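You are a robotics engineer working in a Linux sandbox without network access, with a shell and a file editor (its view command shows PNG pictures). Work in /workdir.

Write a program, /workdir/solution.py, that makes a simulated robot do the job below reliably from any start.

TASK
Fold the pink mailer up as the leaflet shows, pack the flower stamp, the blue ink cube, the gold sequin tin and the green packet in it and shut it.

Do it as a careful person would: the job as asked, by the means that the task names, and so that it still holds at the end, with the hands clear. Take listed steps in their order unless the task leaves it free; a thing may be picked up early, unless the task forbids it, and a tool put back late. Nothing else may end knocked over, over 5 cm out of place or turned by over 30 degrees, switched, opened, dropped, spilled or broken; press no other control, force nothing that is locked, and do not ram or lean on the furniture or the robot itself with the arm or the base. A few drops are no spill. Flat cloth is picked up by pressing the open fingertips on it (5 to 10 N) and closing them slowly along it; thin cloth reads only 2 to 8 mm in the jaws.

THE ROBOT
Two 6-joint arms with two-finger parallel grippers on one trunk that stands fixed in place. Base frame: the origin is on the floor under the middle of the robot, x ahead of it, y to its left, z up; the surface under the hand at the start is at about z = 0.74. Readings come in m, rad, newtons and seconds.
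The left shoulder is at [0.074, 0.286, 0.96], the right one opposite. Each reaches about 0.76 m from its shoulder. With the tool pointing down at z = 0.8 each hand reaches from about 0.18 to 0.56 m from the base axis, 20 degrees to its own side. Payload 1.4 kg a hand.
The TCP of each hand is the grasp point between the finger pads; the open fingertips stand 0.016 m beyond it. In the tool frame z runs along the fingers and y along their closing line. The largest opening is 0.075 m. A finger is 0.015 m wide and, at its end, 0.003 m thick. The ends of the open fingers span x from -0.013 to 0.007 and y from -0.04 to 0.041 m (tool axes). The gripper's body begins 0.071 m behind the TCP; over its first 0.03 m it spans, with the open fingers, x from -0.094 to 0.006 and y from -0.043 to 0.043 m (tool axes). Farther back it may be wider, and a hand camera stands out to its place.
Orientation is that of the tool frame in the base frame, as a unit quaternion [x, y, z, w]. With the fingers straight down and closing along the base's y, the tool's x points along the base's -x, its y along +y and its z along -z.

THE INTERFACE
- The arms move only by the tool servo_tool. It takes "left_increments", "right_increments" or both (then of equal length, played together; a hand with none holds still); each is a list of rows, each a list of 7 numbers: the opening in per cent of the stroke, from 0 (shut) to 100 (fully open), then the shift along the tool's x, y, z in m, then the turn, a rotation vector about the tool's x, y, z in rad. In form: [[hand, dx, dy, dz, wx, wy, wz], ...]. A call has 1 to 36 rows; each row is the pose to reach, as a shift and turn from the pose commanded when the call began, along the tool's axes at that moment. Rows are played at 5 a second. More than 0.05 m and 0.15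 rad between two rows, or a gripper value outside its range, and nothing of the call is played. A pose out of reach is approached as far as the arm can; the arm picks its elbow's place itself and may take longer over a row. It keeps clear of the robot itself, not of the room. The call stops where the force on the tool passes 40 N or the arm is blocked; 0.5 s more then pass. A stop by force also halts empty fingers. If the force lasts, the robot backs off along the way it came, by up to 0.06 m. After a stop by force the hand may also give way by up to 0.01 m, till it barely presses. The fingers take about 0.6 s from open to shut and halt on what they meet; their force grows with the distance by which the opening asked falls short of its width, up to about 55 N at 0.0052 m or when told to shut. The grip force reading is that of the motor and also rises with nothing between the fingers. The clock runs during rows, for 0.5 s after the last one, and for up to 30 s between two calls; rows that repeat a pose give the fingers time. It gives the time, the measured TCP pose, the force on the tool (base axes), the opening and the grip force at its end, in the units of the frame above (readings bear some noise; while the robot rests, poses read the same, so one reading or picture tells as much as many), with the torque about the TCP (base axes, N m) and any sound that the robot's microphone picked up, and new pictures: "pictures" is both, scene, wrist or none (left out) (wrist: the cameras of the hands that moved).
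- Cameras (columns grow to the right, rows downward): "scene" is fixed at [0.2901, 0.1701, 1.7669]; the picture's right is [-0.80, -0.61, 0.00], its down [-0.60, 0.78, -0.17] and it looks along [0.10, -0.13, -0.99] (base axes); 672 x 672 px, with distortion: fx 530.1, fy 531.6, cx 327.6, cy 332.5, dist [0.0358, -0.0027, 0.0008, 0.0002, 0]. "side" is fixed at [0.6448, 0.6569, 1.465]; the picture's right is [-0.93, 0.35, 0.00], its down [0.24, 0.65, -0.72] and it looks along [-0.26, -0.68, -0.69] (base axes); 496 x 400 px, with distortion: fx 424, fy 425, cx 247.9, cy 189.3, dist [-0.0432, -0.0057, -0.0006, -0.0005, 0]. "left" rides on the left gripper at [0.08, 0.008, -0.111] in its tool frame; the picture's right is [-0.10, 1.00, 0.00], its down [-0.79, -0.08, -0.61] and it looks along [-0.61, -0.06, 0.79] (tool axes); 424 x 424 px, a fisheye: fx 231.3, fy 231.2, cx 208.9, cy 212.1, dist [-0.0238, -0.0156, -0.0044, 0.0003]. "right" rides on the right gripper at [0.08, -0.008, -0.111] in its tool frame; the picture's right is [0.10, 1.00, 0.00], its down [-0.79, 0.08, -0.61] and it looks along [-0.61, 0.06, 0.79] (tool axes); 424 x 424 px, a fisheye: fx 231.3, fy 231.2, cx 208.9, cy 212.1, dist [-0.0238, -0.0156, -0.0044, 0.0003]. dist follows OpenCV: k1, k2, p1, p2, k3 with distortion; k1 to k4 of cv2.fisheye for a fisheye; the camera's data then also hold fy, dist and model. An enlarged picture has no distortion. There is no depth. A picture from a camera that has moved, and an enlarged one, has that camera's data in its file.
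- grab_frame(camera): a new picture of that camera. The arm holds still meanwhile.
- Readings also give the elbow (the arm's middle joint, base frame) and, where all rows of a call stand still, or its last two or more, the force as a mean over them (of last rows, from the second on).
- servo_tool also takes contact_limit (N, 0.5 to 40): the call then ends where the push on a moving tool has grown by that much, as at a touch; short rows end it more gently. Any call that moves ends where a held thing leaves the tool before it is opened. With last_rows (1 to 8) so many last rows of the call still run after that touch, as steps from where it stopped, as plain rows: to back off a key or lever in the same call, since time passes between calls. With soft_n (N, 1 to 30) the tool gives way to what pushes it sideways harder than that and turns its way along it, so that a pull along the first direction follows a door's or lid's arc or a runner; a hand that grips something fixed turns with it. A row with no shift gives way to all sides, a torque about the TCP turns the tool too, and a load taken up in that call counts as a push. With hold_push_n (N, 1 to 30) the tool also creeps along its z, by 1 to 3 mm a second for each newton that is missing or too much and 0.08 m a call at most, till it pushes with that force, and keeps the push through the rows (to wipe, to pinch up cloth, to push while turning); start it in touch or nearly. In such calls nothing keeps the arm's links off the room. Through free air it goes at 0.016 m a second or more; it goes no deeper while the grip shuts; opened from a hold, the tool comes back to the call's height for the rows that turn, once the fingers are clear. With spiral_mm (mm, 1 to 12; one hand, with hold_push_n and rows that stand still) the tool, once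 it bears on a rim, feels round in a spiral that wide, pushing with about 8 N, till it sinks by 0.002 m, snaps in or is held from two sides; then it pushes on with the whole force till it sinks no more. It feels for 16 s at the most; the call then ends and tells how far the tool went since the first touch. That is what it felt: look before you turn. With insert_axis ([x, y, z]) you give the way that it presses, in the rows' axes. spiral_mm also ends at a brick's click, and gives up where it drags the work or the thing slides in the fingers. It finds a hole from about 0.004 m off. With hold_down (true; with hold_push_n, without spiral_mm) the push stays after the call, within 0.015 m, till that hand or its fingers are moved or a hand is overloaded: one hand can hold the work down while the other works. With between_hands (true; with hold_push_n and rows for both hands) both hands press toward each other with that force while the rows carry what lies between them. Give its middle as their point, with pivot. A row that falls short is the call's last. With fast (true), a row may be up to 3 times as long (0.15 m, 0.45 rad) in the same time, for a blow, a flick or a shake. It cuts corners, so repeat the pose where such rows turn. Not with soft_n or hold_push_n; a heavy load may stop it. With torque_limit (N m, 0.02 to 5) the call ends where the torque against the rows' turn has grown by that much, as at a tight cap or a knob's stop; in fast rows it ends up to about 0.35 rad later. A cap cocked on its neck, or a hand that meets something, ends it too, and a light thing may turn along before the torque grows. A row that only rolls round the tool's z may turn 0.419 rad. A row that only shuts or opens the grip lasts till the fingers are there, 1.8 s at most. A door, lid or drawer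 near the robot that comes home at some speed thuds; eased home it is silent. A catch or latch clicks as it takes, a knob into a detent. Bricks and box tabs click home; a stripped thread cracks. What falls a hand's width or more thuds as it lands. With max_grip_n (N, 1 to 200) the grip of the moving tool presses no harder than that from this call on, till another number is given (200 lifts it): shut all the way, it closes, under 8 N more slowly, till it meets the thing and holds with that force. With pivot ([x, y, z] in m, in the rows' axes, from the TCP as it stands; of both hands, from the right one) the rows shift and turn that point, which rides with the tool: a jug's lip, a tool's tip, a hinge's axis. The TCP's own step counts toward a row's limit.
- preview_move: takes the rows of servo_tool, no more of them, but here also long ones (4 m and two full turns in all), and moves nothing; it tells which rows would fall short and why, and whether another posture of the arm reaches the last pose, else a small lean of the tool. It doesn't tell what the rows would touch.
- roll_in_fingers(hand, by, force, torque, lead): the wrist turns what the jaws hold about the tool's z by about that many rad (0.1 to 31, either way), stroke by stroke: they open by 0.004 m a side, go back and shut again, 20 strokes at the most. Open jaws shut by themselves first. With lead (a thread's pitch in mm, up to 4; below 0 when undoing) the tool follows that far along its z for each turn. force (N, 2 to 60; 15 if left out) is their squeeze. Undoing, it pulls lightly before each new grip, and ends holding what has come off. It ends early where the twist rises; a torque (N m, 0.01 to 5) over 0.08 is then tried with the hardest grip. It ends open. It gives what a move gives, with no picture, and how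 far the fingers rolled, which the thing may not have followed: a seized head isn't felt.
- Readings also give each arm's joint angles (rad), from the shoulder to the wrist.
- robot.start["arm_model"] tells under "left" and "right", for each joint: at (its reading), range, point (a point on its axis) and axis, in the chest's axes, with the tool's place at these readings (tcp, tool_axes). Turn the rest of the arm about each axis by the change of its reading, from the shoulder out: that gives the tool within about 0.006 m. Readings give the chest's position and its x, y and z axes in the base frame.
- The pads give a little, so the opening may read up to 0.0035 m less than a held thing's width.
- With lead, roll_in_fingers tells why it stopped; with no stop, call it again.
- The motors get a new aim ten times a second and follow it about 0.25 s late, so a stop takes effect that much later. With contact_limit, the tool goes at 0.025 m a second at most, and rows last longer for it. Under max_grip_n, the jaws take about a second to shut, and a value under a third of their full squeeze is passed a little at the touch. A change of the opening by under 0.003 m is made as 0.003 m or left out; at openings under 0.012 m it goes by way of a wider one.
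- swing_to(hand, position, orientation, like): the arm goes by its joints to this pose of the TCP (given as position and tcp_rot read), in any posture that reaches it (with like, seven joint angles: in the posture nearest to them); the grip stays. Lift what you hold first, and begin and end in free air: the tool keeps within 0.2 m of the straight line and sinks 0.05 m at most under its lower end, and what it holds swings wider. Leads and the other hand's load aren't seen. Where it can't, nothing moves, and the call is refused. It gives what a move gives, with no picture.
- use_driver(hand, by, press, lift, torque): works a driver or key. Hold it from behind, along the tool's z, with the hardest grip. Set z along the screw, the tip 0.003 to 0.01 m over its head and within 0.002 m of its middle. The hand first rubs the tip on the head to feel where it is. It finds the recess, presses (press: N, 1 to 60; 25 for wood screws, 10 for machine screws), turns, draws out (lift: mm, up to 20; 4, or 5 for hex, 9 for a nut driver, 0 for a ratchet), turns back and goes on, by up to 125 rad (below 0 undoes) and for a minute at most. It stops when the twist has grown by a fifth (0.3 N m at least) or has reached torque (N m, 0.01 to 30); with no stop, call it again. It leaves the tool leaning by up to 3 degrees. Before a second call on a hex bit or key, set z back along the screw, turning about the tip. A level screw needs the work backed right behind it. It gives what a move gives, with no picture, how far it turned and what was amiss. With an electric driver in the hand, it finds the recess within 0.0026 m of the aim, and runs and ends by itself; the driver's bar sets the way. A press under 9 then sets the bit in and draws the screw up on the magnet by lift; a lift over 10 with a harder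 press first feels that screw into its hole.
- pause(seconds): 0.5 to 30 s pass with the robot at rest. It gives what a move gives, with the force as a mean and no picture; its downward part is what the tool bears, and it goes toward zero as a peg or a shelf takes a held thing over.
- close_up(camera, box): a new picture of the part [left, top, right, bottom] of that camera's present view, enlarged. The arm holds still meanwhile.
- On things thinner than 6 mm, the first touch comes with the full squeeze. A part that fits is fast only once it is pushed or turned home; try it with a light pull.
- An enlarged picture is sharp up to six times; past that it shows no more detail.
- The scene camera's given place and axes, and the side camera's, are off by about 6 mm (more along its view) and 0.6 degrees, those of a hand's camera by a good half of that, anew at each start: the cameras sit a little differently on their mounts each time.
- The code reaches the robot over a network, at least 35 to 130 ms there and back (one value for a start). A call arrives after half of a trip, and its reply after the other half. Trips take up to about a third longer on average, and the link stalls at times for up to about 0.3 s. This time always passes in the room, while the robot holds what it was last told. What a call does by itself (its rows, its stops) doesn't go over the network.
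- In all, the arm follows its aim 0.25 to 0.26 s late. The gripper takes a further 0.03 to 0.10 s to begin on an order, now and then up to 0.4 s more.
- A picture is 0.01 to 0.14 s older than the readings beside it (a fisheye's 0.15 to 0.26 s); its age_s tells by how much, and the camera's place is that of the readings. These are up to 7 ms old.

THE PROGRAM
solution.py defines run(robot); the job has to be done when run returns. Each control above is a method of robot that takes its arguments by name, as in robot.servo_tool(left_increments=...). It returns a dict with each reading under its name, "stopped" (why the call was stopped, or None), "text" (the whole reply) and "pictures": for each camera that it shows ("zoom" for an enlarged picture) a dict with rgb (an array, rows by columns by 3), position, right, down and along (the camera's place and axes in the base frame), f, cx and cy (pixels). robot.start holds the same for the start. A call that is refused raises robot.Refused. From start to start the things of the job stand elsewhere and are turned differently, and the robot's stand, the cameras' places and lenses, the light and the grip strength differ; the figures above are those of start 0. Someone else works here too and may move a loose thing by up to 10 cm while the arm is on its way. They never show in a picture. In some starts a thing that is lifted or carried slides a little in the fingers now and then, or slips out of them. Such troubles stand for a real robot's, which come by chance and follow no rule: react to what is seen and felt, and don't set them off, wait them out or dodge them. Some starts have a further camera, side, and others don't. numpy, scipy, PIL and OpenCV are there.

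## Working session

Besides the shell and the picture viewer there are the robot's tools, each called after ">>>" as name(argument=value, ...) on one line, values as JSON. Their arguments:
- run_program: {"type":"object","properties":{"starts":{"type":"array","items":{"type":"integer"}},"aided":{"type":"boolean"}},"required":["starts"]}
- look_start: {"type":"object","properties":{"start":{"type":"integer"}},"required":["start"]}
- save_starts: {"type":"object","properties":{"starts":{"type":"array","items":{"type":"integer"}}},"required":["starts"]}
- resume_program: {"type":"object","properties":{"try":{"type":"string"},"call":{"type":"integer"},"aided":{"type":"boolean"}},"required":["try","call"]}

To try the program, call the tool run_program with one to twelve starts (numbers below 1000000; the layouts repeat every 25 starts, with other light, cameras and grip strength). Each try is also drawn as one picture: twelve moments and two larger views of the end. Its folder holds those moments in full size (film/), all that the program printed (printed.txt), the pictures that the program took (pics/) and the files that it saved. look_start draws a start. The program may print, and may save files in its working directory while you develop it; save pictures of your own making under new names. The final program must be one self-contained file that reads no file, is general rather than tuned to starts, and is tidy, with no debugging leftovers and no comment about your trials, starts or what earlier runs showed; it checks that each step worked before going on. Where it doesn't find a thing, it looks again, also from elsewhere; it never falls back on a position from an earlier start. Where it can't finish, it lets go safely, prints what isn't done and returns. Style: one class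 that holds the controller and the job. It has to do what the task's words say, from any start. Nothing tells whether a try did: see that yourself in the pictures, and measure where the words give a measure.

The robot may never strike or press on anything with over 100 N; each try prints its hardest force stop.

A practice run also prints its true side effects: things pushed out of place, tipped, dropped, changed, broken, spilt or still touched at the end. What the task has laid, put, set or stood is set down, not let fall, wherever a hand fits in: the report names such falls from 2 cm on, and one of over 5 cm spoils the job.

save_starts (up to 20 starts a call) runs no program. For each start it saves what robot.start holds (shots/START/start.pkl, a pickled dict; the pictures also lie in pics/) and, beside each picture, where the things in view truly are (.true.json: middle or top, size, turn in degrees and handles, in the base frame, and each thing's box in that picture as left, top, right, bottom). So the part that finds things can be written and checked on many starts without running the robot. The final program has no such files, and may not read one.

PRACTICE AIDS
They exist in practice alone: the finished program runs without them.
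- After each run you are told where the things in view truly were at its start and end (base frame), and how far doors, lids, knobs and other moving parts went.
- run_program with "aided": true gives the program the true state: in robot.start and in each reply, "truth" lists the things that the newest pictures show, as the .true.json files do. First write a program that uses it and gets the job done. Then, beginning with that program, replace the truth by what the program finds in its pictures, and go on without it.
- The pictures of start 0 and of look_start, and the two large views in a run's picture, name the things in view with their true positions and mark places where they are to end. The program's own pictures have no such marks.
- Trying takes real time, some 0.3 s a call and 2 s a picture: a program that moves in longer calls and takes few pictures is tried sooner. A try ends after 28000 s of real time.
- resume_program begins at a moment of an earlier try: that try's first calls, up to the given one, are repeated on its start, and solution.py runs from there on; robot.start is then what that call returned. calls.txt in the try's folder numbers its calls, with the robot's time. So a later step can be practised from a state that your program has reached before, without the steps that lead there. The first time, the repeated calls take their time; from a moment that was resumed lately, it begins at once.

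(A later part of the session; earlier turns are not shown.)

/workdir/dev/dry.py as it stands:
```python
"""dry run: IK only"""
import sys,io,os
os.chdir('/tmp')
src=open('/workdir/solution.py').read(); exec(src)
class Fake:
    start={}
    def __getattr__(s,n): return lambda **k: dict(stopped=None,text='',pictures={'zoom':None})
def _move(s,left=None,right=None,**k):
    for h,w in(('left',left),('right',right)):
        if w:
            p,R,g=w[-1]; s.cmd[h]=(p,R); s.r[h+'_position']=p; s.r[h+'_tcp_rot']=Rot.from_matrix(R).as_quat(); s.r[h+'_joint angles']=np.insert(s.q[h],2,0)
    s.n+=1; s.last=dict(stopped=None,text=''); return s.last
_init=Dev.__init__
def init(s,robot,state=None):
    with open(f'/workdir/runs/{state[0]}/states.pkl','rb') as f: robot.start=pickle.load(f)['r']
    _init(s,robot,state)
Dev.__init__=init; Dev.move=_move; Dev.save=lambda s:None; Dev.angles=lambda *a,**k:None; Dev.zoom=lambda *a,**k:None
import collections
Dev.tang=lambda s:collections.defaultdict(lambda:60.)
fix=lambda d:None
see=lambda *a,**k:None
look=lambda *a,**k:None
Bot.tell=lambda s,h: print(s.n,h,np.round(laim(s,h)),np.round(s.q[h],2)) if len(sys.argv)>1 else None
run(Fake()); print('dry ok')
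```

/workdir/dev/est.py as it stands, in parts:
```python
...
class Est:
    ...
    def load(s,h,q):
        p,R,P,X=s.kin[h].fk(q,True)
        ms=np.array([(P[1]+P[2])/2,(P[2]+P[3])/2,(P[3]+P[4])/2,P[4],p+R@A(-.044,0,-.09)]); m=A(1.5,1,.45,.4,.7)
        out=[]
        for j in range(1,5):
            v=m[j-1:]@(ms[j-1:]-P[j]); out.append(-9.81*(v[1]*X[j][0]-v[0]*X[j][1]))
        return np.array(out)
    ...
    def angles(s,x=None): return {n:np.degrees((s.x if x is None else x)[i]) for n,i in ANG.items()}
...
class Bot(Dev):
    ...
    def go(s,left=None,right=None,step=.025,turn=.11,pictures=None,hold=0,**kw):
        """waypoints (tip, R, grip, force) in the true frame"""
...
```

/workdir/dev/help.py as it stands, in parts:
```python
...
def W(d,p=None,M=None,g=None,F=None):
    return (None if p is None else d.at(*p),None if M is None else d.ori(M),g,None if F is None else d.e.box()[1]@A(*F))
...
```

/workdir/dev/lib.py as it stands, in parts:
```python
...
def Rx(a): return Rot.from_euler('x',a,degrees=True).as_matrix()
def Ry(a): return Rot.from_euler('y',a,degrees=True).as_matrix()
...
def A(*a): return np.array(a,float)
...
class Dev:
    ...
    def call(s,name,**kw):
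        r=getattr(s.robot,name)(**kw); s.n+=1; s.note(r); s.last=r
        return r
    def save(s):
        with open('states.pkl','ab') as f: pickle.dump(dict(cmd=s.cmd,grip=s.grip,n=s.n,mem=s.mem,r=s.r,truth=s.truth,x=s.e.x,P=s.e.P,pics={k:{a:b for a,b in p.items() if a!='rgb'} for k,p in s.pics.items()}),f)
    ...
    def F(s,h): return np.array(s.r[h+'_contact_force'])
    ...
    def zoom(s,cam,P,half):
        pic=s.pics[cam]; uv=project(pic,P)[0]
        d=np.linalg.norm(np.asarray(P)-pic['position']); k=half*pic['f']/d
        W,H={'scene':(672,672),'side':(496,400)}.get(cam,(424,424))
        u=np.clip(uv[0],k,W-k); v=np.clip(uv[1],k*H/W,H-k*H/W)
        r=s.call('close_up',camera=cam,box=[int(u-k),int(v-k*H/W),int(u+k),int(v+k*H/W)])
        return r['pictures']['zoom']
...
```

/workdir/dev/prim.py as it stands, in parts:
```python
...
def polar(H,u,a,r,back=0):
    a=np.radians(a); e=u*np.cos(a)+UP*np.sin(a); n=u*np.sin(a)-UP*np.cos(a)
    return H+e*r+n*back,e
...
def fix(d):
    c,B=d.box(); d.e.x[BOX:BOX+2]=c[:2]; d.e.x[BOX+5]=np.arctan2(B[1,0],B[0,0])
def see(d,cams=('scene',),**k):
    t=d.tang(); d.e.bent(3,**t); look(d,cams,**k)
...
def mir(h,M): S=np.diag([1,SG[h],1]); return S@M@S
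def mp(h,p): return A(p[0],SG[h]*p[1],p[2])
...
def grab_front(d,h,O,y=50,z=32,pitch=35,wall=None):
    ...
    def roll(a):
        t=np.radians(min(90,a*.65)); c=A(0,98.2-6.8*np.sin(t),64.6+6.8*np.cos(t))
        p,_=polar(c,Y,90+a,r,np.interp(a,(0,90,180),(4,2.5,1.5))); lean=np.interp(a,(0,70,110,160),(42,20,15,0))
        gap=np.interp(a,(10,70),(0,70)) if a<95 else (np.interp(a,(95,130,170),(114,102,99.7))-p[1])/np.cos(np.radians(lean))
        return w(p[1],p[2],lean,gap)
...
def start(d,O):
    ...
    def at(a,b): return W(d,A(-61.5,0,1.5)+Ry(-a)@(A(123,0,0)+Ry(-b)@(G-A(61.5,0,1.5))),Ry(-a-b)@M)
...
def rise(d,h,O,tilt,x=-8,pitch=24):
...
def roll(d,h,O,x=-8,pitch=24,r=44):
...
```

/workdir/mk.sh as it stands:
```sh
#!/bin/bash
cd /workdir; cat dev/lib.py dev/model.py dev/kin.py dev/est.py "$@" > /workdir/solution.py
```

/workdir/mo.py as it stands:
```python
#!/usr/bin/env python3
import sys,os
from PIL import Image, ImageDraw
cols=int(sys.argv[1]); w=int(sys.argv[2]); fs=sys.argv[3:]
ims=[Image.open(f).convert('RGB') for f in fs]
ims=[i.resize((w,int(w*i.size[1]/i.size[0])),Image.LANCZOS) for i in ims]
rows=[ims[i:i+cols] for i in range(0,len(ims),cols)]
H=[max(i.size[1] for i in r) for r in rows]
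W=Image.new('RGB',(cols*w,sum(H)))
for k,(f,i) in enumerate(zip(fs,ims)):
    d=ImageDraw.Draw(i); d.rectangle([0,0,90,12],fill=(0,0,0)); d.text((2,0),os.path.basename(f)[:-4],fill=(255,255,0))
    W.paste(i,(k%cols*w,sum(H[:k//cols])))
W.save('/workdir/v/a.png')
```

```bash
cd /workdir; python3 mo.py 3 460 runs/056_start12/pics/143_scene.png runs/056_start12/pics/143_left.png runs/056_start12/pics/143_right.png; python3 - <<'E'
import pickle
r=pickle.load(open('/workdir/shots/0/start.pkl','rb'))
print(r.keys())
print(r['text'][:1500])
E
cat shots/0/pics/*scene.true.json | head -c 3000
```

```text
dict_keys(['stopped', 'text', 't', 'left_position', 'left_tcp_rot', 'left_contact_force', 'left_torque', 'left_finger_gap', 'left_grasp_force', 'left_joint angles', 'left_elbow', 'right_position', 'right_tcp_rot', 'right_contact_force', 'right_torque', 'right_finger_gap', 'right_grasp_force', 'right_joint angles', 'right_elbow', 'chest position', 'chest axes', 'pictures', 'arm_model'])
t: 0.0
left_position: [0.2669, 0.0617, 1.0102]
left_tcp_rot: [0.001, 1.0, 0.002, 0.002]
left_contact_force: [-0.2, -0.4, 0.5]
left_torque: [0.04, 0.02, 0.03]
left_finger_gap: 0.0751
left_grasp_force: 0.1
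left_joint angles: [0.763, 0.295, 0.0, 1.365, 1.482, 1.574, 0.761]
left_elbow: [0.1301, 0.2329, 1.213]
right_position: [0.3287, -0.2166, 0.9532]
right_tcp_rot: [-0.001, 1.0, 0.001, -0.003]
right_contact_force: [0.1, 0.5, -0.4]
right_torque: [0.01, 0.0, -0.03]
right_finger_gap: 0.0751
right_grasp_force: 0.0
right_joint angles: [0.258, 0.206, 0.0, 1.705, 1.236, 1.567, 0.257]
right_elbow: [0.1308, -0.281, 1.218]
chest position: [-0.0, -0.0002, 0.9599]
chest axes: [[1.0, 0.0, 0.0], [0.0, 1.0, 0.0], [0.0, 0.0, 1.0]]
{"time_s": 0.0, "things": [{"name": "pink mailer", "centre": [0.308, 0.145, 0.741], "size": [0.196, 0.123, 0.003], "yaw": -109.0, "tilt": 0, "foot_top_z": [0.74, 0.743], "box": [272, 359, 375, 464]}, {"name": "flower stamp", "centre": [0.435, -0.31, 0.757], "size": [0.05, 0.036, 0.017], "yaw": 41.0, "tilt": 0, "foot_top_z": [0.749, 0.766]}, {"name": "pink mailer inside", "top": [0.312, 0.144, 0.743], "size": [0.152, 0.096], "yaw": -109.0}, {"name": "blue ink cube", "centre": [0.393, -0.25, 0.757], "size": [0.036, 0.036, 0.017], "yaw": 27.0, "tilt": 0, "foot_top_z": [0.749, 0.766], "box": [405, 216, 425, 234]}, {"name": "gold sequin tin", "centre": [0.35, -0.189, 0.757], "size": [0.046, 0.046, 0.017], "yaw": 35.0, "tilt": 0, "foot_top_z": [0.749, 0.766], "box": [404, 246, 427, 271]}, {"name": "green packet", "centre": [0.308, -0.13, 0.757], "size": [0.054, 0.036, 0.016], "yaw": 39.0, "tilt": 0, "foot_top_z": [0.749, 0.765], "box": [400, 285, 431, 304]}, {"name": "swap goods board", "centre": [0.372, -0.22, 0.744], "size": [0.11, 0.3, 0.009], "yaw": 35.0, "tilt": 0, "foot_top_z": [0.74, 0.749], "box": [388, 173, 442, 316]}, {"name": "pink mailer right outer wall", "centre": [0.265, 0.023, 0.741], "moves": "turns", "axis": [-0.94, 0.33, 0.0], "pivot": [0.276, 0.052,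 0.741], "now": 0.0, "shut_open": [90.0, 0.0]}, {"name": "pink mailer right wall top", "centre": [0.254, -0.01, 0.741], "moves": "turns", "axis": [-0.94, 0.33, 0.0], "pivot": [0.255, -0.007, 0.741], "now": 0.0, "shut_open": [90.0, 0.0]}, {"name": "pink mailer right front ear", "centre": [0.181, 0.06, 0.741], "handles": [[0.178, 0.038, 0.741]], "moves": "turns", "axis": [-0.94, 0.33, 0.0], "pivot": [0.188, 0.087, 0.741], "now": -0.0, "shut_open": [90.0, 0.0]}, {"name": "pink mailer right inner wall", "centre": [0.242, -0.043, 0.741], "handles": [[0.235, -0.065, 0.741]], "moves": "turns", "axis": [-0.94, 0.33, 0.0], "pivot": [0.253, -0.013, 0.741], "now": 0.0, "shut_open": [90.0, 0.0], "box": [426, 341, 444, 377]}, {"name": "pink mailer right back ear", "centre": [0.354, -0.001, 0.741], "handles": [[0.343, -0.02, 0.741]], "moves": "turns", "axis": [-0.94, 0.33, 0.0], "pivot": [0.365, 0.025, 0.741], "now": 0.0, "shut_open": [90.0, 0.0]}, {"name": "pink mailer front wall", "centre": [0.22, 0.176, 0.741], "moves": "turns", "axis": [0.33, 0.94, 0.0], "pivot": [0.25, 0.166, 0.741], "now": 0.0, "shut_open": [90.0, 0.0], "box": [308, 416, 383, 491]}, {"name": "pink mailer back wall", "centre": [0.396, 0.115, 0.741], "moves": "turns", "axis": [-0.33, -0.94, 0.0], "pivot": [0.366, 0.125, 0.741], "now": -0.0, "shut_open": [90.0, 0.0], "box": [255, 327, 345, 407]}, {"name": "pink mailer right lid wing", "centre": [0.447, -0.02, 0.741], "handles": [[0.451, -0.046, 0.741]], "moves": "turns", "axis": [-0.94, 0.33, 0.0], "pivot": [0.452, 0.003, 0.741], "now": 0.0, "shut_open": [90.0, 0.0], "box": [303, 276, 341, 328]}, {"name": "pink mailer lid", "centre": [0.482, 0.084, 0.741], "moves": "turns", "axis": 
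```

View /workdir/v/a.png

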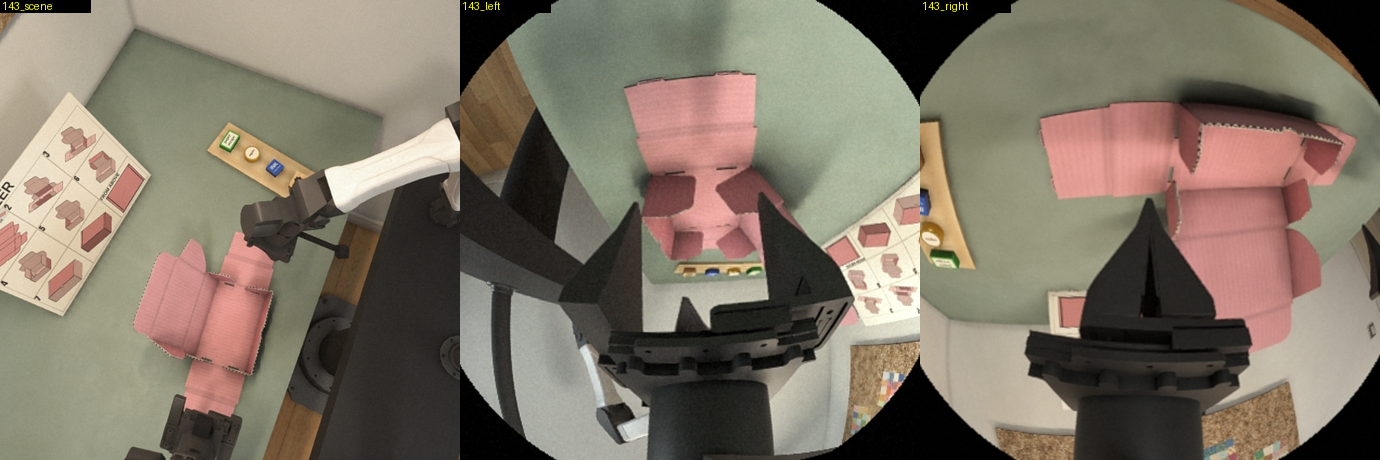

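```bash
cd /workdir; grep -H "ang:" runs/0{4,5}*/printed.txt | grep -E "(front|back)=1[3-7][0-9]" | cut -c1-200 | head -40; echo; grep -A12 "^#61" runs/055_start12/printed.txt | cut -c1-160 | head -30
```

```text
runs/041_start12/printed.txt:   ang: front=28.9* back=138.9 lid=-3.6 outerL=0.0 wingL=90.5 outerR=0.0 | [0.391, 0.121, 0.741] 7.0 0
runs/041_start12/printed.txt:   ang: front=28.9* back=133.9* lid=2.3* outerL=0.5 wingL=90.5 outerR=-2.0 | [0.388, 0.123, 0.742] 7.0 1
runs/042_start12/printed.txt:   ang: front=28.9* back=135.8 lid=3.5 fearL=0.0* bearL=-1.0 wingL=90.5 wingR=0.6* | [0.4, 0.12, 0.741] 4.0 0
runs/042_start12/printed.txt:   ang: front=29.0 back=144.3 lid=2.1 fearL=0.0* bearL=-13.2 wingL=90.5 wingR=0.6* | [0.4, 0.12, 0.741] 4.0 0
runs/043_start12/printed.txt:   ang: front=66.2 back=135.8 lid=4.5 fearL=0.0 bearL=-1.0 wingL=90.5 wingR=0.6* | [0.401, 0.12, 0.742] 4.0 0
runs/050_start12/printed.txt:   ang: front=132.1 back=34.9 lid=0.5* fearL=-0.1 bearL=0.2 wingL=21.7* fearR=-0.0 bearR=0.3 wingR=0.6* | [0.421, 0.104, 0.741] 12.0 0
runs/053_start12/printed.txt:   ang: front=135.8 back=61.7 lid=1.0* outerL=0.0 wingL=16.8* outerR=0.0 | [0.407, 0.118, 0.741] 5.0 0
runs/054_start12/printed.txt:   ang: front=148.1 | [0.407, 0.118, 0.741] 5.0 0
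runs/054_start12/printed.txt:   ang: front=150.8 | [0.409, 0.117, 0.741] 6.0 0
runs/054_start12/printed.txt:   ang: front=153.1 | [0.412, 0.117, 0.741] 5.0 0
runs/055_start12/printed.txt:   ang: front=135.5 back=76.7 lid=1.0* outerL=0.1 wingL=13.0* outerR=0.0 | [0.406, 0.117, 0.741] 6.0 0

#61 t=133.8 l tip=[-36.3 126.8  86.5] err=[ 8.6 11.4  1.4] rot=4.3 F=[1.9 5.  3.3] gap=3.1
   ang: front=32.5* back=41.6* lid=0.3* outerL=-0.9 wingL=4.8 outerR=1.9 | [0.405, 0.117, 0.745] 6.0 2
   ang: front=32.5* back=41.6* lid=0.3* outerL=-0.9 wingL=4.5 outerR=1.8 | [0.405, 0.117, 0.745] 6.0 2
#64 t=145.7 l tip=[ 78.8 122.2 130.2] err=[-2.9  7.  -5.8] rot=2.3 F=[-2.4  0.5 -0.7] gap=2.8
   ang: front=32.5* back=41.6* lid=2.2 outerL=-0.9 wingL=8.7 outerR=2.1 | [0.406, 0.117, 0.746] 6.0 3
#65 t=147.1 l tip=[ 80.6 117.8 132. ] err=[-1.1  2.6 -4. ] rot=1.0 F=[ 0.1 -0.4  0.1] gap=37.8
#66 t=148.1 l tip=[ 81.1 153.1 166.5] err=[-1.5  2.6 -4.9] rot=0.3 F=[-1.5 -0.7 -1.2] gap=37.8
   ang: front=32.5* back=41.6* lid=1.1 outerL=0.8* wingL=13.0 outerR=-0.0 | [0.406, 0.117, 0.742] 6.0 0
#67 t=150.5 r tip=[  -3.5 -210.2   90.2] err=[-3.4  1.8 -2.8] rot=0.2 F=[-0.1 -0.5  0.2] gap=75.0
#68 t=152.8 l tip=[-62.3 150.  135.2] err=[-2.3  0.  -4.8] rot=0.2 F=[ 0.7 -1.2 -0.1] gap=29.7
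#68 t=152.8 r tip=[  7.3 -97.6 106.3] err=[-2.7  2.4 -3.7] rot=0.4 F=[-1.2 -0.1  0.4] gap=7.6
   look [(416, 299), (385, 307), (433, 271)] [0.4064 0.1172 0.74  ] 5.17
   posture right 0
```

```bash
cd /workdir; cat runs/054_start12/printed.txt | cut -c1-160; cat dev/e35.py dev/e36.py; sed -n 1,60p runs/042_start12/printed.txt | cut -c1-160
```

```text
#74 t=171.5 l tip=[-95.2  48.4  46.1] err=[-1.2  0.4 -2.3] rot=0.3 F=[ 1.  -0.3  0.6] gap=28.8
   ang: front=79.2 | [0.407, 0.118, 0.741] 5.0 0
#75 t=174.1 l tip=[-11.5  45.7  33.3] err=[ 3.  -2.3  2.1] rot=1.3 F=[-4.   4.2 16.1] gap=28.8
   ang: front=148.1 | [0.407, 0.118, 0.741] 5.0 0
#76 t=177.7 l tip=[-93.3  47.5  44.9] err=[ 0.7 -0.5 -3.5] rot=0.2 F=[0.4 1.  0.6] gap=28.8
   ang: front=80.5 | [0.407, 0.118, 0.741] 5.0 0
STOPPED stopped in row 10 (left hand): the force on the tool passed its limit at 49 N (the reading
#77 t=180.2 l tip=[-11.1  44.3  30.7] err=[ 0.8 -0.3  0.6] rot=0.1 F=[-3.9  2.6  8.8] gap=28.8
   ang: front=150.8 | [0.409, 0.117, 0.741] 6.0 0
#78 t=183.8 l tip=[-94.1  49.4  46. ] err=[-0.   1.4 -2.4] rot=0.6 F=[1.4 0.7 1.2] gap=28.8
   ang: front=79.7 | [0.409, 0.117, 0.741] 6.0 0
STOPPED stopped in row 10 (left hand): the force on the tool passed its limit at 42 N (the reading
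#79 t=186.4 l tip=[-7.3 44.  28.4] err=[ 0.6 -0.3  0.4] rot=0.1 F=[-0.7  0.6  5.3] gap=28.6
   ang: front=153.1 | [0.412, 0.117, 0.741] 5.0 0
#81 t=195.5 l tip=[-88.6  48.8  49.5] err=[5.5 0.8 1.1] rot=1.5 F=[0.8 0.2 1.2] gap=28.8
   ang: front=76.0 | [0.417, 0.119, 0.742] 3.0 0
def run(robot):
    d=Bot(robot,('052_start12',62)); O='front back lid wingL outerL outerR'
    p,R=d.aim('left'); d.go(left=[(p-R[:,2]*.05,)],pictures='both'); d.angles(O)
    front(d,O); ears(d,'front back wingL fearL bearL fearR bearR'); d.save()
def run(robot):
    d=Bot(robot,('053_start12',72)); O='front'; H=A(-61.5,48,1.5)
    def w(a,F=1): return W(d,polar(H,-X,a,np.interp(a,(20,70),(56,54)),1.5)[0]+UP*3,F=Ry(a)@UP*F*np.interp(a,(20,60,135),(0,2,3.5)))
    def back(n):
        d.go(left=[w(a,0) for a in np.linspace(130,55,n)],step=.03,turn=.14,pictures='wrist',hold=1); d.angles(O)
    d.call('pause',seconds=12); back(14)
    d.go(left=[w(a) for a in np.linspace(70,152,9)],step=.015,pictures='wrist',hold=1); d.angles(O); back(14)
    d.go(left=[w(a) for a in np.linspace(70,165,9)],step=.015,pictures='wrist',hold=1); d.angles(O); back(14)
    d.go(left=[w(a) for a in np.linspace(70,165,9)],step=.015,pictures='wrist',hold=1); d.angles(O); d.call('pause',seconds=5); back(14)
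   posture right 0
#66 t=146.0 r tip=[   1.4 -212.6    9.4] err=[ 1.4 -0.6 -1.6] rot=0.4 F=[-0.6  0.4  0.5] gap=75.0
#67 t=147.6 r tip=[  -2.5 -212.8    0.2] err=[-2.4 -0.8 -2.8] rot=0.2 F=[ 1.6 -1.7 17.4] gap=74.5
#68 t=148.6 r tip=[  -5.4 -214.5   -1.9] err=[-5.4 -2.5 -4.9] rot=0.9 F=[-2.  -2.1 25.1] gap=74.5
#69 t=150.4 l tip=[171.1 137.   54.8] err=[-0.1  1.  -5.3] rot=0.7 F=[-2.4  0.2  0.3] gap=0.0
#70 t=152.2 l tip=[170.3  64.6  46.2] err=[-0.9 -1.4 -3.9] rot=0.3 F=[-0.4 -0.3 -0.7] gap=0.0
#71 t=155.1 l tip=[ 68.5  53.7 104.5] err=[ 4.   1.4 -3.7] rot=1.2 F=[ 2.7  0.8 -0.7] gap=0.0
   ang: front=28.9* back=90.6 lid=4.4 fearL=0.0* bearL=0.2 wingL=90.5 wingR=0.6* | [0.4, 0.12, 0.745] 4.0 2
#72 t=157.7 l tip=[18.9 45.1 50.6] err=[ 9.6 -4.9  1.4] rot=2.3 F=[3.2 1.3 3. ] gap=0.0
   ang: front=28.9* back=135.8 lid=3.5 fearL=0.0* bearL=-1.0 wingL=90.5 wingR=0.6* | [0.4, 0.12, 0.741] 4.0 0
#73 t=159.5 l tip=[12.4 34.6 32.6] err=[  5.1 -15.4  16.5] rot=6.0 F=[ 0.7  7.4 28. ] gap=0.0
   ang: front=29.0 back=144.3 lid=2.1 fearL=0.0* bearL=-13.2 wingL=90.5 wingR=0.6* | [0.4, 0.12, 0.741] 4.0 0
#75 t=165.4 l tip=[102.7  63.1 103. ] err=[-0.4  1.7 -4. ] rot=0.3 F=[-2.9 -0.   0.5] gap=0.0
#76 t=168.6 l tip=[-60.2 198.5 119.6] err=[-0.2 -1.5 -0.4] rot=0.3 F=[ 1.6 -0.2 -0. ] gap=0.0
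   ang: front=29.0* back=82.1* lid=1.4* fearL=0.0 bearL=-12.0* wingL=90.5 wingR=0.6* | [0.399, 0.12, 0.742] 4.0 0
   look [(455, 388), (456, 182), (479, 310)] [0.399  0.1198 0.74  ] 4.18
#77 t=173.0 l tip=[-110.9   99.7   87.2] err=[-0.9 -0.3 -2.8] rot=0.3 F=[-0.4 -0.4  0.8] gap=0.0
#78 t=174.8 l tip=[-129.8   24.3   17.9] err=[-0.6 -0.6 -0.8] rot=0.3 F=[-0.8 -0.   0.9] gap=40.9
#79 t=176.0 l tip=[-114.2   25.3   16.4] err=[-1.   0.3 -2.3] rot=0.4 F=[-0.2 -0.3  1. ] gap=40.9
#80 t=180.8 l tip=[-34.4  32.2  13.1] err=[-16.9   7.2  -4.8] rot=3.7 F=[-5.7  0.7  0. ] gap=41.2
   ang: front=77.3 back=80.6 lid=1.4* fearL=0.0 bearL=-12.0* wingL=90.5 wingR=0.6* | [0.425, 0.123, 0.742] -2.0 0
#82 t=186.3 l tip=[-96.4  24.2  78.5] err=[-0.2 -0.8 -4. ] rot=0.3 F=[-0.1 -0.2 -0.5] gap=40.9
   ang: front=42.8 back=80.5 lid=1.4* fearL=0.0 bearL=-12.0* wingL=90.5 wingR=0.6 | [0.425, 0.123, 0.742] -2.0 0
```

```bash
cd /workdir; cat > dev/e39.py <<'E'
def run(robot):
    d=Bot(robot,('056_start12',113)); O='front back lid wingR fearR bearR outerR topR innerR'; h='right'
    fix(d); see(d,('left','right','scene'))
    d.off[h]=A(0,0,.016); M=mir(h,Rx(-55)@Ry(-10))
    def w(a,y=102,b=5): return W(d,mp(h,polar(A(61.5,y,1.5),X,a,130,b)[0]),M,0)
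    d.go(right=[w(60,185,20),w(60,102,16)],pictures='wrist'); d.angles(O)
    d.go(right=[w(a) for a in(65,75,85,90)],step=.012,pictures='both'); d.angles(O)
    d.go(right=[w(80),w(68),w(68,185)],pictures='both'); d.angles(O)
    fix(d)
    tilt=grab_front(d,'left',O)
    rise(d,h,O,tilt); roll(d,h,O); d.save()
E
./mk.sh dev/help.py dev/prim.py dev/e39.py; python3 dev/dry.py
```

```text
0.0
dry ok
```

>>> resume_program(try="056_start12", call=113, aided=true)

```text
start 12: the program ran to its end; ended at 308 s after 17 calls; force stops 0; side effects: swap box front is still touched; picture: runs/059_start12/film.png
truly, at the start (base frame, m): pink mailer middle [0.445, 0.045, 0.741], turned -89.0 degrees; flower stamp middle [0.395, -0.292, 0.757], turned -95.0 degrees; pink mailer inside top [0.449, 0.045, 0.743], turned -89.0 degrees; blue ink cube middle [0.467, -0.305, 0.757], turned -109.0 degrees; gold sequin tin middle [0.54, -0.319, 0.757], turned -101.0 degrees; green packet middle [0.611, -0.332, 0.757], turned -97.0 degrees; pink mailer front wall middle [0.353, 0.043, 0.741], turned to 0.0 degrees (shut 90.0, open 0.0); pink mailer right front ear middle [0.357, -0.08, 0.741], turned to -0.0 degrees (shut 90.0, open 0.0); pink mailer left front ear middle [0.351, 0.165, 0.741], turned to -0.0 degrees (shut 90.0, open 0.0); pink mailer right outer wall middle [0.449, -0.085, 0.741], turned to 0.0 degrees (shut 90.0, open 0.0); pink mailer left outer wall middle [0.442, 0.175, 0.741], turned to 0.0 degrees (shut 90.0, open 0.0); swap goods board middle [0.503, -0.312, 0.744], turned -101.0 degrees; pink mailer right inner wall middle [0.45, -0.154, 0.741], turned to 0.0 degrees (shut 90.0, open 0.0); pink mailer right wall top middle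 [0.449, -0.12, 0.741], turned to 0.0 degrees (shut 90.0, open 0.0); pink mailer left wall top middle [0.441, 0.21, 0.741], turned to 0.0 degrees (shut 90.0, open 0.0); pink mailer left inner wall middle [0.441, 0.244, 0.741], turned to 0.0 degrees (shut 90.0, open 0.0)
truly, at the end (base frame, m): pink mailer middle [0.386, 0.134, 0.742], turned -90.0 degrees; flower stamp middle [0.395, -0.292, 0.757], turned -95.0 degrees; pink mailer inside top [0.39, 0.134, 0.743], turned -90.0 degrees; blue ink cube middle [0.467, -0.305, 0.757], turned -109.0 degrees; gold sequin tin middle [0.54, -0.319, 0.757], turned -101.0 degrees; green packet middle [0.611, -0.332, 0.757], turned -97.0 degrees; pink mailer right inner wall middle [0.386, 0.021, 0.814], turned to 65.1 degrees (shut 90.0, open 0.0); pink mailer left front ear middle [0.352, 0.23, 0.772], turned to 89.2 degrees (shut 90.0, open 0.0); pink mailer front wall middle [0.325, 0.134, 0.773], turned to 89.5 degrees (shut 90.0, open 0.0); pink mailer right wall top middle [0.386, -0.004, 0.794], turned to 30.6 degrees (shut 90.0, open 0.0); pink mailer right front ear middle [0.352, 0.039, 0.772], turned to 90.2 degrees (shut 90.0, open 0.0); pink mailer right outer wall middle [0.386, 0.016, 0.766], turned to 50.7 degrees (shut 90.0, open 0.0); pink mailer right back ear middle [0.427, 0.038, 0.777], turned to 87.9 degrees (shut 90.0, open 0.0); pink mailer left outer wall middle [0.386, 0.264, 0.742], turned to 0.6 degrees (shut 90.0, open 0.0); pink mailer right lid wing middle [0.473, 0.024, 0.863], turned to 1.3 degrees (shut 90.0, open 0.0); pink mailer left back ear middle [0.427, 0.23, 0.777], turned to 88.0 degrees (shut 90.0, open 0.0)
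truly, parts that move: pink mailer front wall turns from 90 (shut) to 0 (open) degrees: 0 at the start, 0 to 92.2 on the way, 89.5 at the end; pink mailer right front ear turns from 90 (shut) to 0 (open) degrees: -0 at the start, -4.5 to 164 on the way, 90.2 at the end; pink mailer left front ear turns from 90 (shut) to 0 (open) degrees: -0 at the start, -1.2 to 153.1 on the way, 89.2 at the end; pink mailer right outer wall turns from 90 (shut) to 0 (open) degrees: 0 at the start, 0 to 90.6 on the way, 50.7 at the end; pink mailer left outer wall turns from 90 (shut) to 0 (open) degrees: 0 at the start, -2.1 to 6.7 on the way, 0.6 at the end; pink mailer right inner wall turns from 90 (shut) to 0 (open) degrees: 0 at the start, 0 to 119.3 on the way, 65.1 at the end; pink mailer right wall top turns from 90 (shut) to 0 (open) degrees: 0 at the start, -0.3 to 63.5 on the way, 30.6 at the end; pink mailer left wall top turns from 90 (shut) to 0 (open) degrees: 0 at the start, -0.4 to 0.9 on the way, -0.3 at the end
.0 0
#119 t=286.8 r tip=[  -9.1 -253.5    9.4] err=[-1.1  1.5 -2.6] rot=0.2 F=[-0.3  0.   0.6] gap=0.0
#120 t=288.0 l tip=[-61.7  57.3  37.3] err=[ 0.9  3.1 -0.4] rot=0.8 F=[-1.4 -1.2  2.7] gap=2.5
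   ang: front=90.1 back=75.8 lid=0.4* fearR=95.9* bearR=87.6* outerR=0.0 topR=-0.2 innerR=0.3 wingR=1.4* | [0.388, 0.136, 0.753] 1.0 6
#121 t=289.6 r tip=[  -8.3 -212.6    6.8] err=[-0.3  1.4 -2.2] rot=0.3 F=[-0.1 -1.3  1.5] gap=0.0
#122 t=291.4 l tip=[-64.1  53.1  31.5] err=[-1.5  3.1 -0.5] rot=0.2 F=[ 1.9 -0.4  9.4] gap=2.5
   ang: front=89.4 back=75.8* lid=0.4* fearR=95.9 bearR=87.6 outerR=6.9 topR=3.8 innerR=3.4 wingR=1.4* | [0.388, 0.136, 0.742] 1.0 0
#123 t=294.0 r tip=[  -8.  -174.9   82.6] err=[-0.  -1.1 -5.5] rot=0.9 F=[ 1.1 -0.5 -0.5] gap=0.0
   ang: front=89.4 back=75.8* lid=0.4* fearR=95.9 bearR=87.6 outerR=38.8 topR=9.8 innerR=8.9 wingR=1.4* | [0.387, 0.136, 0.742] 1.0 0
#124 t=296.6 r tip=[  -7.7 -104.   111.8] err=[ 0.3 -1.8 -3.7] rot=0.4 F=[-1.1 -2.9  0.9] gap=0.0
   ang: front=89.4 back=75.8* lid=0.4* fearR=95.9 bearR=87.6 outerR=81.9 topR=6.9 innerR=6.2 wingR=1.3 | [0.387, 0.136, 0.742] 1.0 0
#125 t=298.4 r tip=[ -5.8 -80.8  92.4] err=[2.2 3.  1.7] rot=1.3 F=[-1.  -1.1  3.2] gap=47.0
   ang: front=89.4 back=75.8* lid=0.4* fearR=95.9 bearR=93.1 outerR=90.6 topR=33.3 innerR=13.7 wingR=1.3 | [0.387, 0.136, 0.741] 1.0 0
#126 t=299.9 r tip=[ -5.4 -74.4  62.1] err=[2.6 7.4 2. ] rot=1.8 F=[-2.  -1.3  3. ] gap=69.7
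   ang: front=89.4 back=75.8* lid=0.4* fearR=96.0 bearR=99.5 outerR=90.5 topR=63.5 innerR=22.8 wingR=1.3 | [0.387, 0.136, 0.741] 1.0 0
#127 t=301.8 r tip=[ -3.6 -73.9  36.6] err=[4.4 5.3 1.6] rot=1.5 F=[-0.1 -0.1  2.7] gap=46.5
   ang: front=89.4 back=76.4 lid=0.4* fearR=96.0 bearR=92.8 outerR=90.2 topR=42.2 innerR=88.6 wingR=1.3* | [0.387, 0.136, 0.741] 1.0 0
#128 t=303.5 r tip=[ -3.1 -83.3  30. ] err=[4.9 5.9 7.5] rot=1.6 F=[-2.6 -1.6 17.5] gap=24.9
   ang: front=89.3 back=77.1 lid=0.4* fearR=93.3 bearR=89.5 outerR=89.8 topR=38.8 innerR=116.1 wingR=1.3* | [0.388, 0.136, 0.741] 1.0 0
#129 t=305.5 r tip=[ -2.  -89.8  29.9] err=[6.1 5.  5.9] rot=2.0 F=[-1.  -0.8  8.1] gap=14.0
   ang: front=89.3 back=78.7 lid=0.4* fearR=89.6 bearR=89.6 outerR=90.0 topR=50.9 innerR=119.3 wingR=1.3* | [0.388, 0.136, 0.741] 1.0 0
35.7
#130 t=307.5 r tip=[ -8.9 -95.3  96.9] err=[-0.9 -0.5 -3.1] rot=0.4 F=[ 0.   0.3 -0.3] gap=29.7
   ang: front=89.5 back=78.7* lid=0.4* fearR=90.2 bearR=87.9 outerR=50.7 topR=30.6 innerR=65.2 wingR=1.3 | [0.386, 0.134, 0.742] 0.0 0
```

```bash
cd /workdir; head -18 runs/059_start12/printed.txt | cut -c1-170; ls runs/059_start12/pics/*.png | tr '\n' ' '; P=runs/059_start12/pics; python3 mo.py 3 460 $(ls $P/*right.png | tail -6)
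```

```text
   look [(424, 280), (510, 408), (456, 289)] [0.4138 0.1189 0.74  ] 6.26
#114 t=274.0 r tip=[ 138.6 -101.   103.3] err=[-1.7  1.  -2.8] rot=0.2 F=[ 3.7  0.8 -0.3] gap=0.0
   ang: front=80.4* back=59.7* lid=0.4 fearR=96.1* bearR=87.6 outerR=0.3* topR=-0.2* innerR=0.3* wingR=0.9 | [0.411, 0.127, 0.741] 8.0 0
#115 t=276.0 r tip=[  67.6 -102.3  127.2] err=[ 1.1 -0.3 -4.3] rot=0.1 F=[ 2.4  1.1 -0.1] gap=0.0
   ang: front=80.4* back=59.7* lid=0.4 fearR=96.1* bearR=87.6 outerR=0.3* topR=-0.2* innerR=0.3* wingR=1.4 | [0.389, 0.134, 0.741] 0.0 0
#116 t=278.0 r tip=[ 115.7 -186.5  118.9] err=[ 0.9 -1.5 -1.2] rot=0.3 F=[-4.1  0.3 -0. ] gap=0.0
   ang: front=80.4* back=59.7* lid=0.4* fearR=96.1* bearR=87.6 outerR=0.3* topR=-0.2 innerR=0.3 wingR=1.4 | [0.389, 0.134, 0.741] 0.0 0
#117 t=280.6 l tip=[-67.4  52.3  31.8] err=[-0.5  2.3 -0.2] rot=0.3 F=[-1.1  0.5  0.3] gap=45.1
#118 t=283.8 l tip=[-61.9  52.1  32.4] err=[0.7 2.1 0.5] rot=0.3 F=[-0.7 -0.3  0.8] gap=2.5
   ang: front=90.2 back=76.0 lid=0.4* fearR=95.9 bearR=87.6* outerR=0.3* topR=-0.2* innerR=0.3* wingR=1.4 | [0.388, 0.135, 0.742] 1.0 0
#119 t=286.8 r tip=[  -9.1 -253.5    9.4] err=[-1.1  1.5 -2.6] rot=0.2 F=[-0.3  0.   0.6] gap=0.0
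#120 t=288.0 l tip=[-61.7  57.3  37.3] err=[ 0.9  3.1 -0.4] rot=0.8 F=[-1.4 -1.2  2.7] gap=2.5
   ang: front=90.1 back=75.8 lid=0.4* fearR=95.9* bearR=87.6* outerR=0.0 topR=-0.2 innerR=0.3 wingR=1.4* | [0.388, 0.136, 0.753] 1.0 6
#121 t=289.6 r tip=[  -8.3 -212.6    6.8] err=[-0.3  1.4 -2.2] rot=0.3 F=[-0.1 -1.3  1.5] gap=0.0
#122 t=291.4 l tip=[-64.1  53.1  31.5] err=[-1.5  3.1 -0.5] rot=0.2 F=[ 1.9 -0.4  9.4] gap=2.5
   ang: front=89.4 back=75.8* lid=0.4* fearR=95.9 bearR=87.6 outerR=6.9 topR=3.8 innerR=3.4 wingR=1.4* | [0.388, 0.136, 0.742] 1.0 0
#123 t=294.0 r tip=[  -8.  -174.9   82.6] err=[-0.  -1.1 -5.5] rot=0.9 F=[ 1.1 -0.5 -0.5] gap=0.0
   ang: front=89.4 back=75.8* lid=0.4* fearR=95.9 bearR=87.6 outerR=38.8 topR=9.8 innerR=8.9 wingR=1.4* | [0.387, 0.136, 0.742] 1.0 0
runs/059_start12/pics/148_left.png runs/059_start12/pics/148_right.png runs/059_start12/pics/148_scene.png runs/059_start12/pics/149_right.png runs/059_start12/pics/150_right.png runs/059_start12/pics/150_scene.png runs/059_start12/pics/151_right.png runs/059_start12/pics/151_scene.png runs/059_start12/pics/155_left.png runs/059_start12/pics/155_scene.png runs/059_start12/pics/156_right.png runs/059_start12/pics/157_left.png runs/059_start12/pics/158_right.png runs/059_start12/pics/159_right.png runs/059_start12/pics/159_scene.png runs/059_start12/pics/160_right.png runs/059_start12/pics/161_right.png runs/059_start12/pics/162_right.png runs/059_start12/pics/163_right.png runs/059_start12/pics/164_right.png runs/059_start12/pics/164_scene.png runs/059_start12/pics/165_right.png runs/059_start12/pics/165_scene.png 
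```

View /workdir/v/a.png

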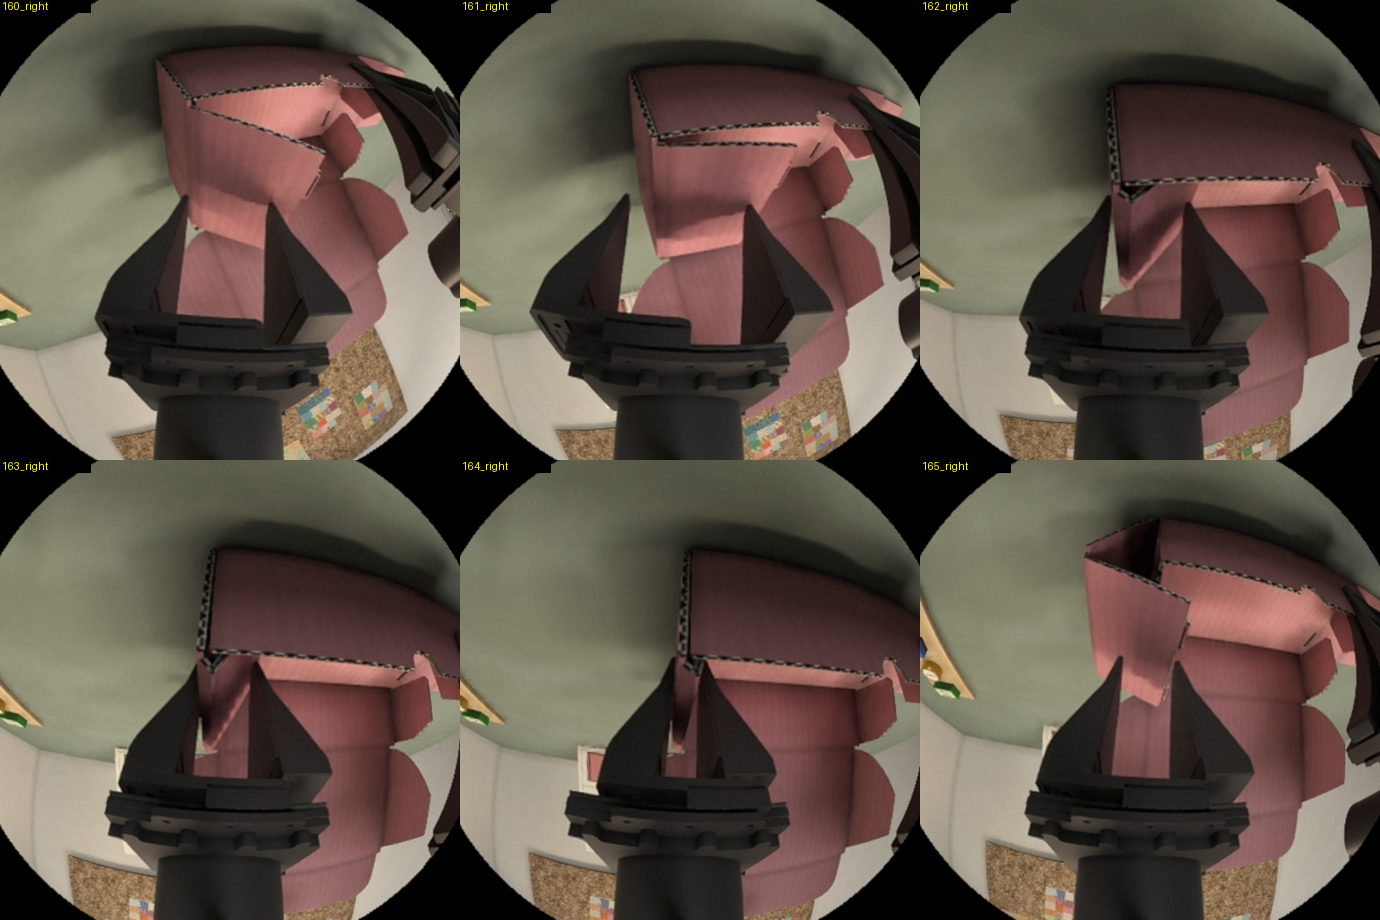

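```bash
cd /workdir; tail -22 runs/059_start12/calls.txt | cut -c1-120; cat > dev/e40.py <<'E'
def run(robot):
    d=Bot(robot,('059_start12',127)); O='front back lid fearR bearR outerR topR innerR'; h='right'; x=-8; pitch=24
    def w(y,z,gap,x=x): M=Ry(-pitch); return W(d,mp(h,A(x,y,z)),mir(h,M),gap/.75)
    d.go(right=[w(99.7-g/2,z,g) for g,z in((40,42),(32,40),(24,38),(18,38))],step=.008,hold=1,pictures='wrist',max_grip_n=200); d.angles(O)
    for z in(38,38,28):
        d.go(right=[w(94,z,12),w(94.8,z,0)],hold=4,pictures='wrist'); d.angles(O); print(d.r[h+'_grasp_force'],d.last['text'][:300])
        d.call('pause',seconds=2)
        d.go(right=[w(92,z,17)],hold=2,pictures='wrist'); d.angles(O)
    d.save()
E
./mk.sh dev/help.py dev/prim.py dev/e40.py; python3 dev/dry.py
```

```text
109 262.8 s servo_tool
110 264.2 s servo_tool
111 266.6 s servo_tool
112 269.1 s servo_tool
113 270.7 s servo_tool
114 274.0 s servo_tool
115 276.0 s servo_tool
116 278.0 s servo_tool
117 280.6 s servo_tool
118 283.8 s servo_tool
119 286.8 s servo_tool
120 288.0 s servo_tool
121 289.6 s servo_tool
122 291.4 s servo_tool
123 294.0 s servo_tool
124 296.6 s servo_tool
125 298.4 s servo_tool
126 299.9 s servo_tool
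127 301.8 s servo_tool
128 303.5 s servo_tool
129 305.5 s servo_tool
130 307.5 s servo_tool
45.4 
45.4 
45.4 
dry ok
```

>>> resume_program(try="059_start12", call=127, aided=true)

```text
start 12: the program ran to its end; ended at 323 s after 11 calls; force stops 0; side effects: swap box front is still touched; swap box right side is still touched; swap box right inner is still touched; picture: runs/060_start12/film.png
truly, at the start (base frame, m): pink mailer middle [0.445, 0.045, 0.741], turned -89.0 degrees; flower stamp middle [0.395, -0.292, 0.757], turned -95.0 degrees; pink mailer inside top [0.449, 0.045, 0.743], turned -89.0 degrees; blue ink cube middle [0.467, -0.305, 0.757], turned -109.0 degrees; gold sequin tin middle [0.54, -0.319, 0.757], turned -101.0 degrees; green packet middle [0.611, -0.332, 0.757], turned -97.0 degrees; pink mailer front wall middle [0.353, 0.043, 0.741], turned to 0.0 degrees (shut 90.0, open 0.0); pink mailer right front ear middle [0.357, -0.08, 0.741], turned to -0.0 degrees (shut 90.0, open 0.0); pink mailer left front ear middle [0.351, 0.165, 0.741], turned to -0.0 degrees (shut 90.0, open 0.0); pink mailer right outer wall middle [0.449, -0.085, 0.741], turned to 0.0 degrees (shut 90.0, open 0.0); pink mailer left outer wall middle [0.442, 0.175, 0.741], turned to 0.0 degrees (shut 90.0, open 0.0); swap goods board middle [0.503, -0.312, 0.744], turned -101.0 degrees; pink mailer right inner wall middle [0.45, -0.154, 0.741], turned to 0.0 degrees (shut 90.0, open 0.0); pink mailer right wall top middle [0.449, -0.12, 0.741], turned to 0.0 degrees (shut 90.0, open 0.0); pink mailer left wall top middle [0.441, 0.21, 0.741], turned to 0.0 degrees (shut 90.0, open 0.0); pink mailer left inner wall middle [0.441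, 0.244, 0.741], turned to 0.0 degrees (shut 90.0, open 0.0)
truly, at the end (base frame, m): pink mailer middle [0.386, 0.134, 0.742], turned -90.0 degrees; flower stamp middle [0.395, -0.292, 0.757], turned -95.0 degrees; pink mailer inside top [0.39, 0.134, 0.743], turned -90.0 degrees; blue ink cube middle [0.467, -0.305, 0.757], turned -109.0 degrees; gold sequin tin middle [0.54, -0.319, 0.757], turned -101.0 degrees; green packet middle [0.611, -0.332, 0.757], turned -97.0 degrees; pink mailer right inner wall middle [0.386, 0.047, 0.778], turned to 116.1 degrees (shut 90.0, open 0.0); pink mailer right outer wall middle [0.386, 0.035, 0.773], turned to 89.8 degrees (shut 90.0, open 0.0); pink mailer right wall top middle [0.386, 0.038, 0.807], turned to 51.6 degrees (shut 90.0, open 0.0); pink mailer right front ear middle [0.352, 0.039, 0.772], turned to 89.9 degrees (shut 90.0, open 0.0); pink mailer left front ear middle [0.352, 0.229, 0.772], turned to 89.2 degrees (shut 90.0, open 0.0); pink mailer right back ear middle [0.424, 0.038, 0.775], turned to 89.6 degrees (shut 90.0, open 0.0); pink mailer front wall middle [0.324, 0.134, 0.773], turned to 89.9 degrees (shut 90.0, open 0.0); pink mailer left outer wall middle [0.386, 0.264, 0.742], turned to 0.7 degrees (shut 90.0, open 0.0); pink mailer left back ear middle [0.424, 0.229, 0.775], turned to 88.0 degrees (shut 90.0, open 0.0); pink mailer back wall middle [0.452, 0.134, 0.773], turned to 82.2 degrees (shut 90.0, open 0.0)
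truly, parts that move: pink mailer front wall turns from 90 (shut) to 0 (open) degrees: 0 at the start, 0 to 90.2 on the way, 89.9 at the end; pink mailer right front ear turns from 90 (shut) to 0 (open) degrees: -0 at the start, -0 to 96.1 on the way, 89.9 at the end; pink mailer left front ear turns from 90 (shut) to 0 (open) degrees: -0 at the start, -0 to 89.4 on the way, 89.2 at the end; pink mailer right outer wall turns from 90 (shut) to 0 (open) degrees: 0 at the start, 0 to 90.6 on the way, 89.8 at the end; pink mailer left outer wall turns from 90 (shut) to 0 (open) degrees: 0 at the start, 0 to 6.7 on the way, 0.7 at the end; pink mailer right inner wall turns from 90 (shut) to 0 (open) degrees: 0 at the start, 0 to 125.2 on the way, 116.1 at the end; pink mailer right wall top turns from 90 (shut) to 0 (open) degrees: 0 at the start, -0.2 to 63.5 on the way, 51.6 at the end; pink mailer left wall top turns from 90 (shut) to 0 (open) degrees: 0 at the start, -0.3 to 0 on the way, -0.3 at the end
7] rot=1.6 F=[-0.2 -1.1  1.8] gap=21.0
   ang: front=90.0 back=77.5 lid=0.4* fearR=92.9 bearR=89.5 outerR=89.9 topR=41.1 innerR=116.7 | [0.387, 0.135, 0.742] 0.0 0
#129 t=305.8 r tip=[ -4.7 -91.1  36.4] err=[ 3.3  3.7 -1.6] rot=0.8 F=[ 1.8  2.5 -0.1] gap=8.7
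   ang: front=90.0 back=77.5* lid=0.4* fearR=90.0 bearR=90.0 outerR=90.5 topR=52.3 innerR=125.2 | [0.386, 0.135, 0.742] 0.0 0
59.4 t: 305.8
left_position: [0.3226, 0.1972, 0.7803]
left_tcp_rot: [0.669, 0.689, -0.193, 0.198]
left_contact_force: [0.8, -0.2, 9.9]
left_mean force: [0.85, 0.26, 9.6]
left_torque: [0.11, 0.0, -0.11]
left_finger_gap: 0.0025
left_grasp_force: 31.3
left_joint angles: [0.194, 0.293, 0.0, 2.402, 0.309, 1.0
#131 t=309.6 r tip=[ -4.  -89.3  36.6] err=[ 4.   2.7 -1.4] rot=0.9 F=[ 0.8 -1.2  0.7] gap=16.0
   ang: front=89.7 back=77.5* lid=0.4* fearR=90.5 bearR=89.9 outerR=90.3 topR=44.6 innerR=121.9 | [0.386, 0.135, 0.741] 0.0 0
STOPPED stopped in row 1 (right hand): the held thing left the tool; the commanded pose is now the
#133 t=313.1 r tip=[ -4.4 -93.1  36.9] err=[ 3.6  1.7 -1.1] rot=1.0 F=[ 0.7 -0.2 -0.9] gap=8.1
   ang: front=89.9 back=77.5* lid=0.4* fearR=89.9 bearR=90.0 outerR=90.5 topR=56.9 innerR=122.5 | [0.386, 0.134, 0.742] 0.0 0
45.1 t: 313.1
left_position: [0.3224, 0.196, 0.7798]
left_tcp_rot: [0.671, 0.688, -0.195, 0.196]
left_contact_force: [0.5, 2.5, 15.6]
left_mean force: [0.39, 2.54, 16.0]
left_torque: [0.04, -0.04, -0.06]
left_finger_gap: 0.0025
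left_grasp_force: 30.1
left_joint angles: [0.201, 0.297, 0.0, 2.398, 0.312, 1
#135 t=316.8 r tip=[ -5.8 -89.3  38.9] err=[2.2 2.7 0.9] rot=1.0 F=[-0.3 -1.   0.1] gap=17.4
   ang: front=90.0 back=77.5* lid=0.4* fearR=89.9 bearR=89.5 outerR=89.7 topR=49.0 innerR=115.5 | [0.386, 0.134, 0.742] 0.0 0
#136 t=318.7 r tip=[ -5.7 -93.8  35.2] err=[2.3 1.  7.2] rot=0.6 F=[-0.6 -1.  11.9] gap=8.1
   ang: front=90.0 back=77.5* lid=0.4* fearR=89.9 bearR=90.0 outerR=90.4 topR=57.8 innerR=121.7 | [0.386, 0.134, 0.741] 0.0 0
43.9 t: 318.7
left_position: [0.3226, 0.1959, 0.7797]
left_tcp_rot: [0.672, 0.687, -0.194, 0.197]
left_contact_force: [0.0, 2.5, 15.2]
left_mean force: [0.57, 1.92, 15.86]
left_torque: [0.01, 0.04, -0.03]
left_finger_gap: 0.0025
left_grasp_force: 30.9
left_joint angles: [0.201, 0.297, 0.0, 2.398, 0.311, 
#138 t=322.6 r tip=[ -6.2 -89.1  30.2] err=[1.8 2.9 2.2] rot=0.9 F=[-0.5  0.8  2.6] gap=17.1
   ang: front=89.9 back=82.2 lid=0.4* fearR=89.9 bearR=89.6 outerR=89.8 topR=51.6 innerR=116.1 | [0.386, 0.134, 0.742] 0.0 0
```

```bash
cd /workdir; cat > dev/e41.py <<'E'
def run(robot):
    d=Bot(robot,('059_start12',127)); O='front back lid fearR bearR outerR topR innerR'; h='right'
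    def w(x,z,gap,pitch,F=0): M=Ry(-pitch); return W(d,mp(h,A(x,99.7-gap/2,z)),mir(h,M),gap/.75,(0,0,-F))
    d.go(right=[w(0,40,40,30),w(12,38,30,40),w(22,32,22,50)],step=.008,hold=1,pictures='both',max_grip_n=200); d.angles(O)
    for z in(24,20,16,12,8):
        d.go(right=[w(22,z,18,50)],hold=1,pictures='wrist'); d.angles(O)
        if d.F(h)[2]>14: break
    d.zoom('scene',d.at(0,-50,30),.12); d.angles(O)
    for g in(15,12,9):
        d.go(right=[w(22,z,g,50)],hold=3,pictures='wrist'); d.angles(O)
    d.go(right=[w(22,z-3,9,50)],hold=3,pictures='both'); d.angles(O)
    d.save()
E
./mk.sh dev/help.py dev/prim.py dev/e41.py; python3 dev/dry.py
```

```text
dry ok
```

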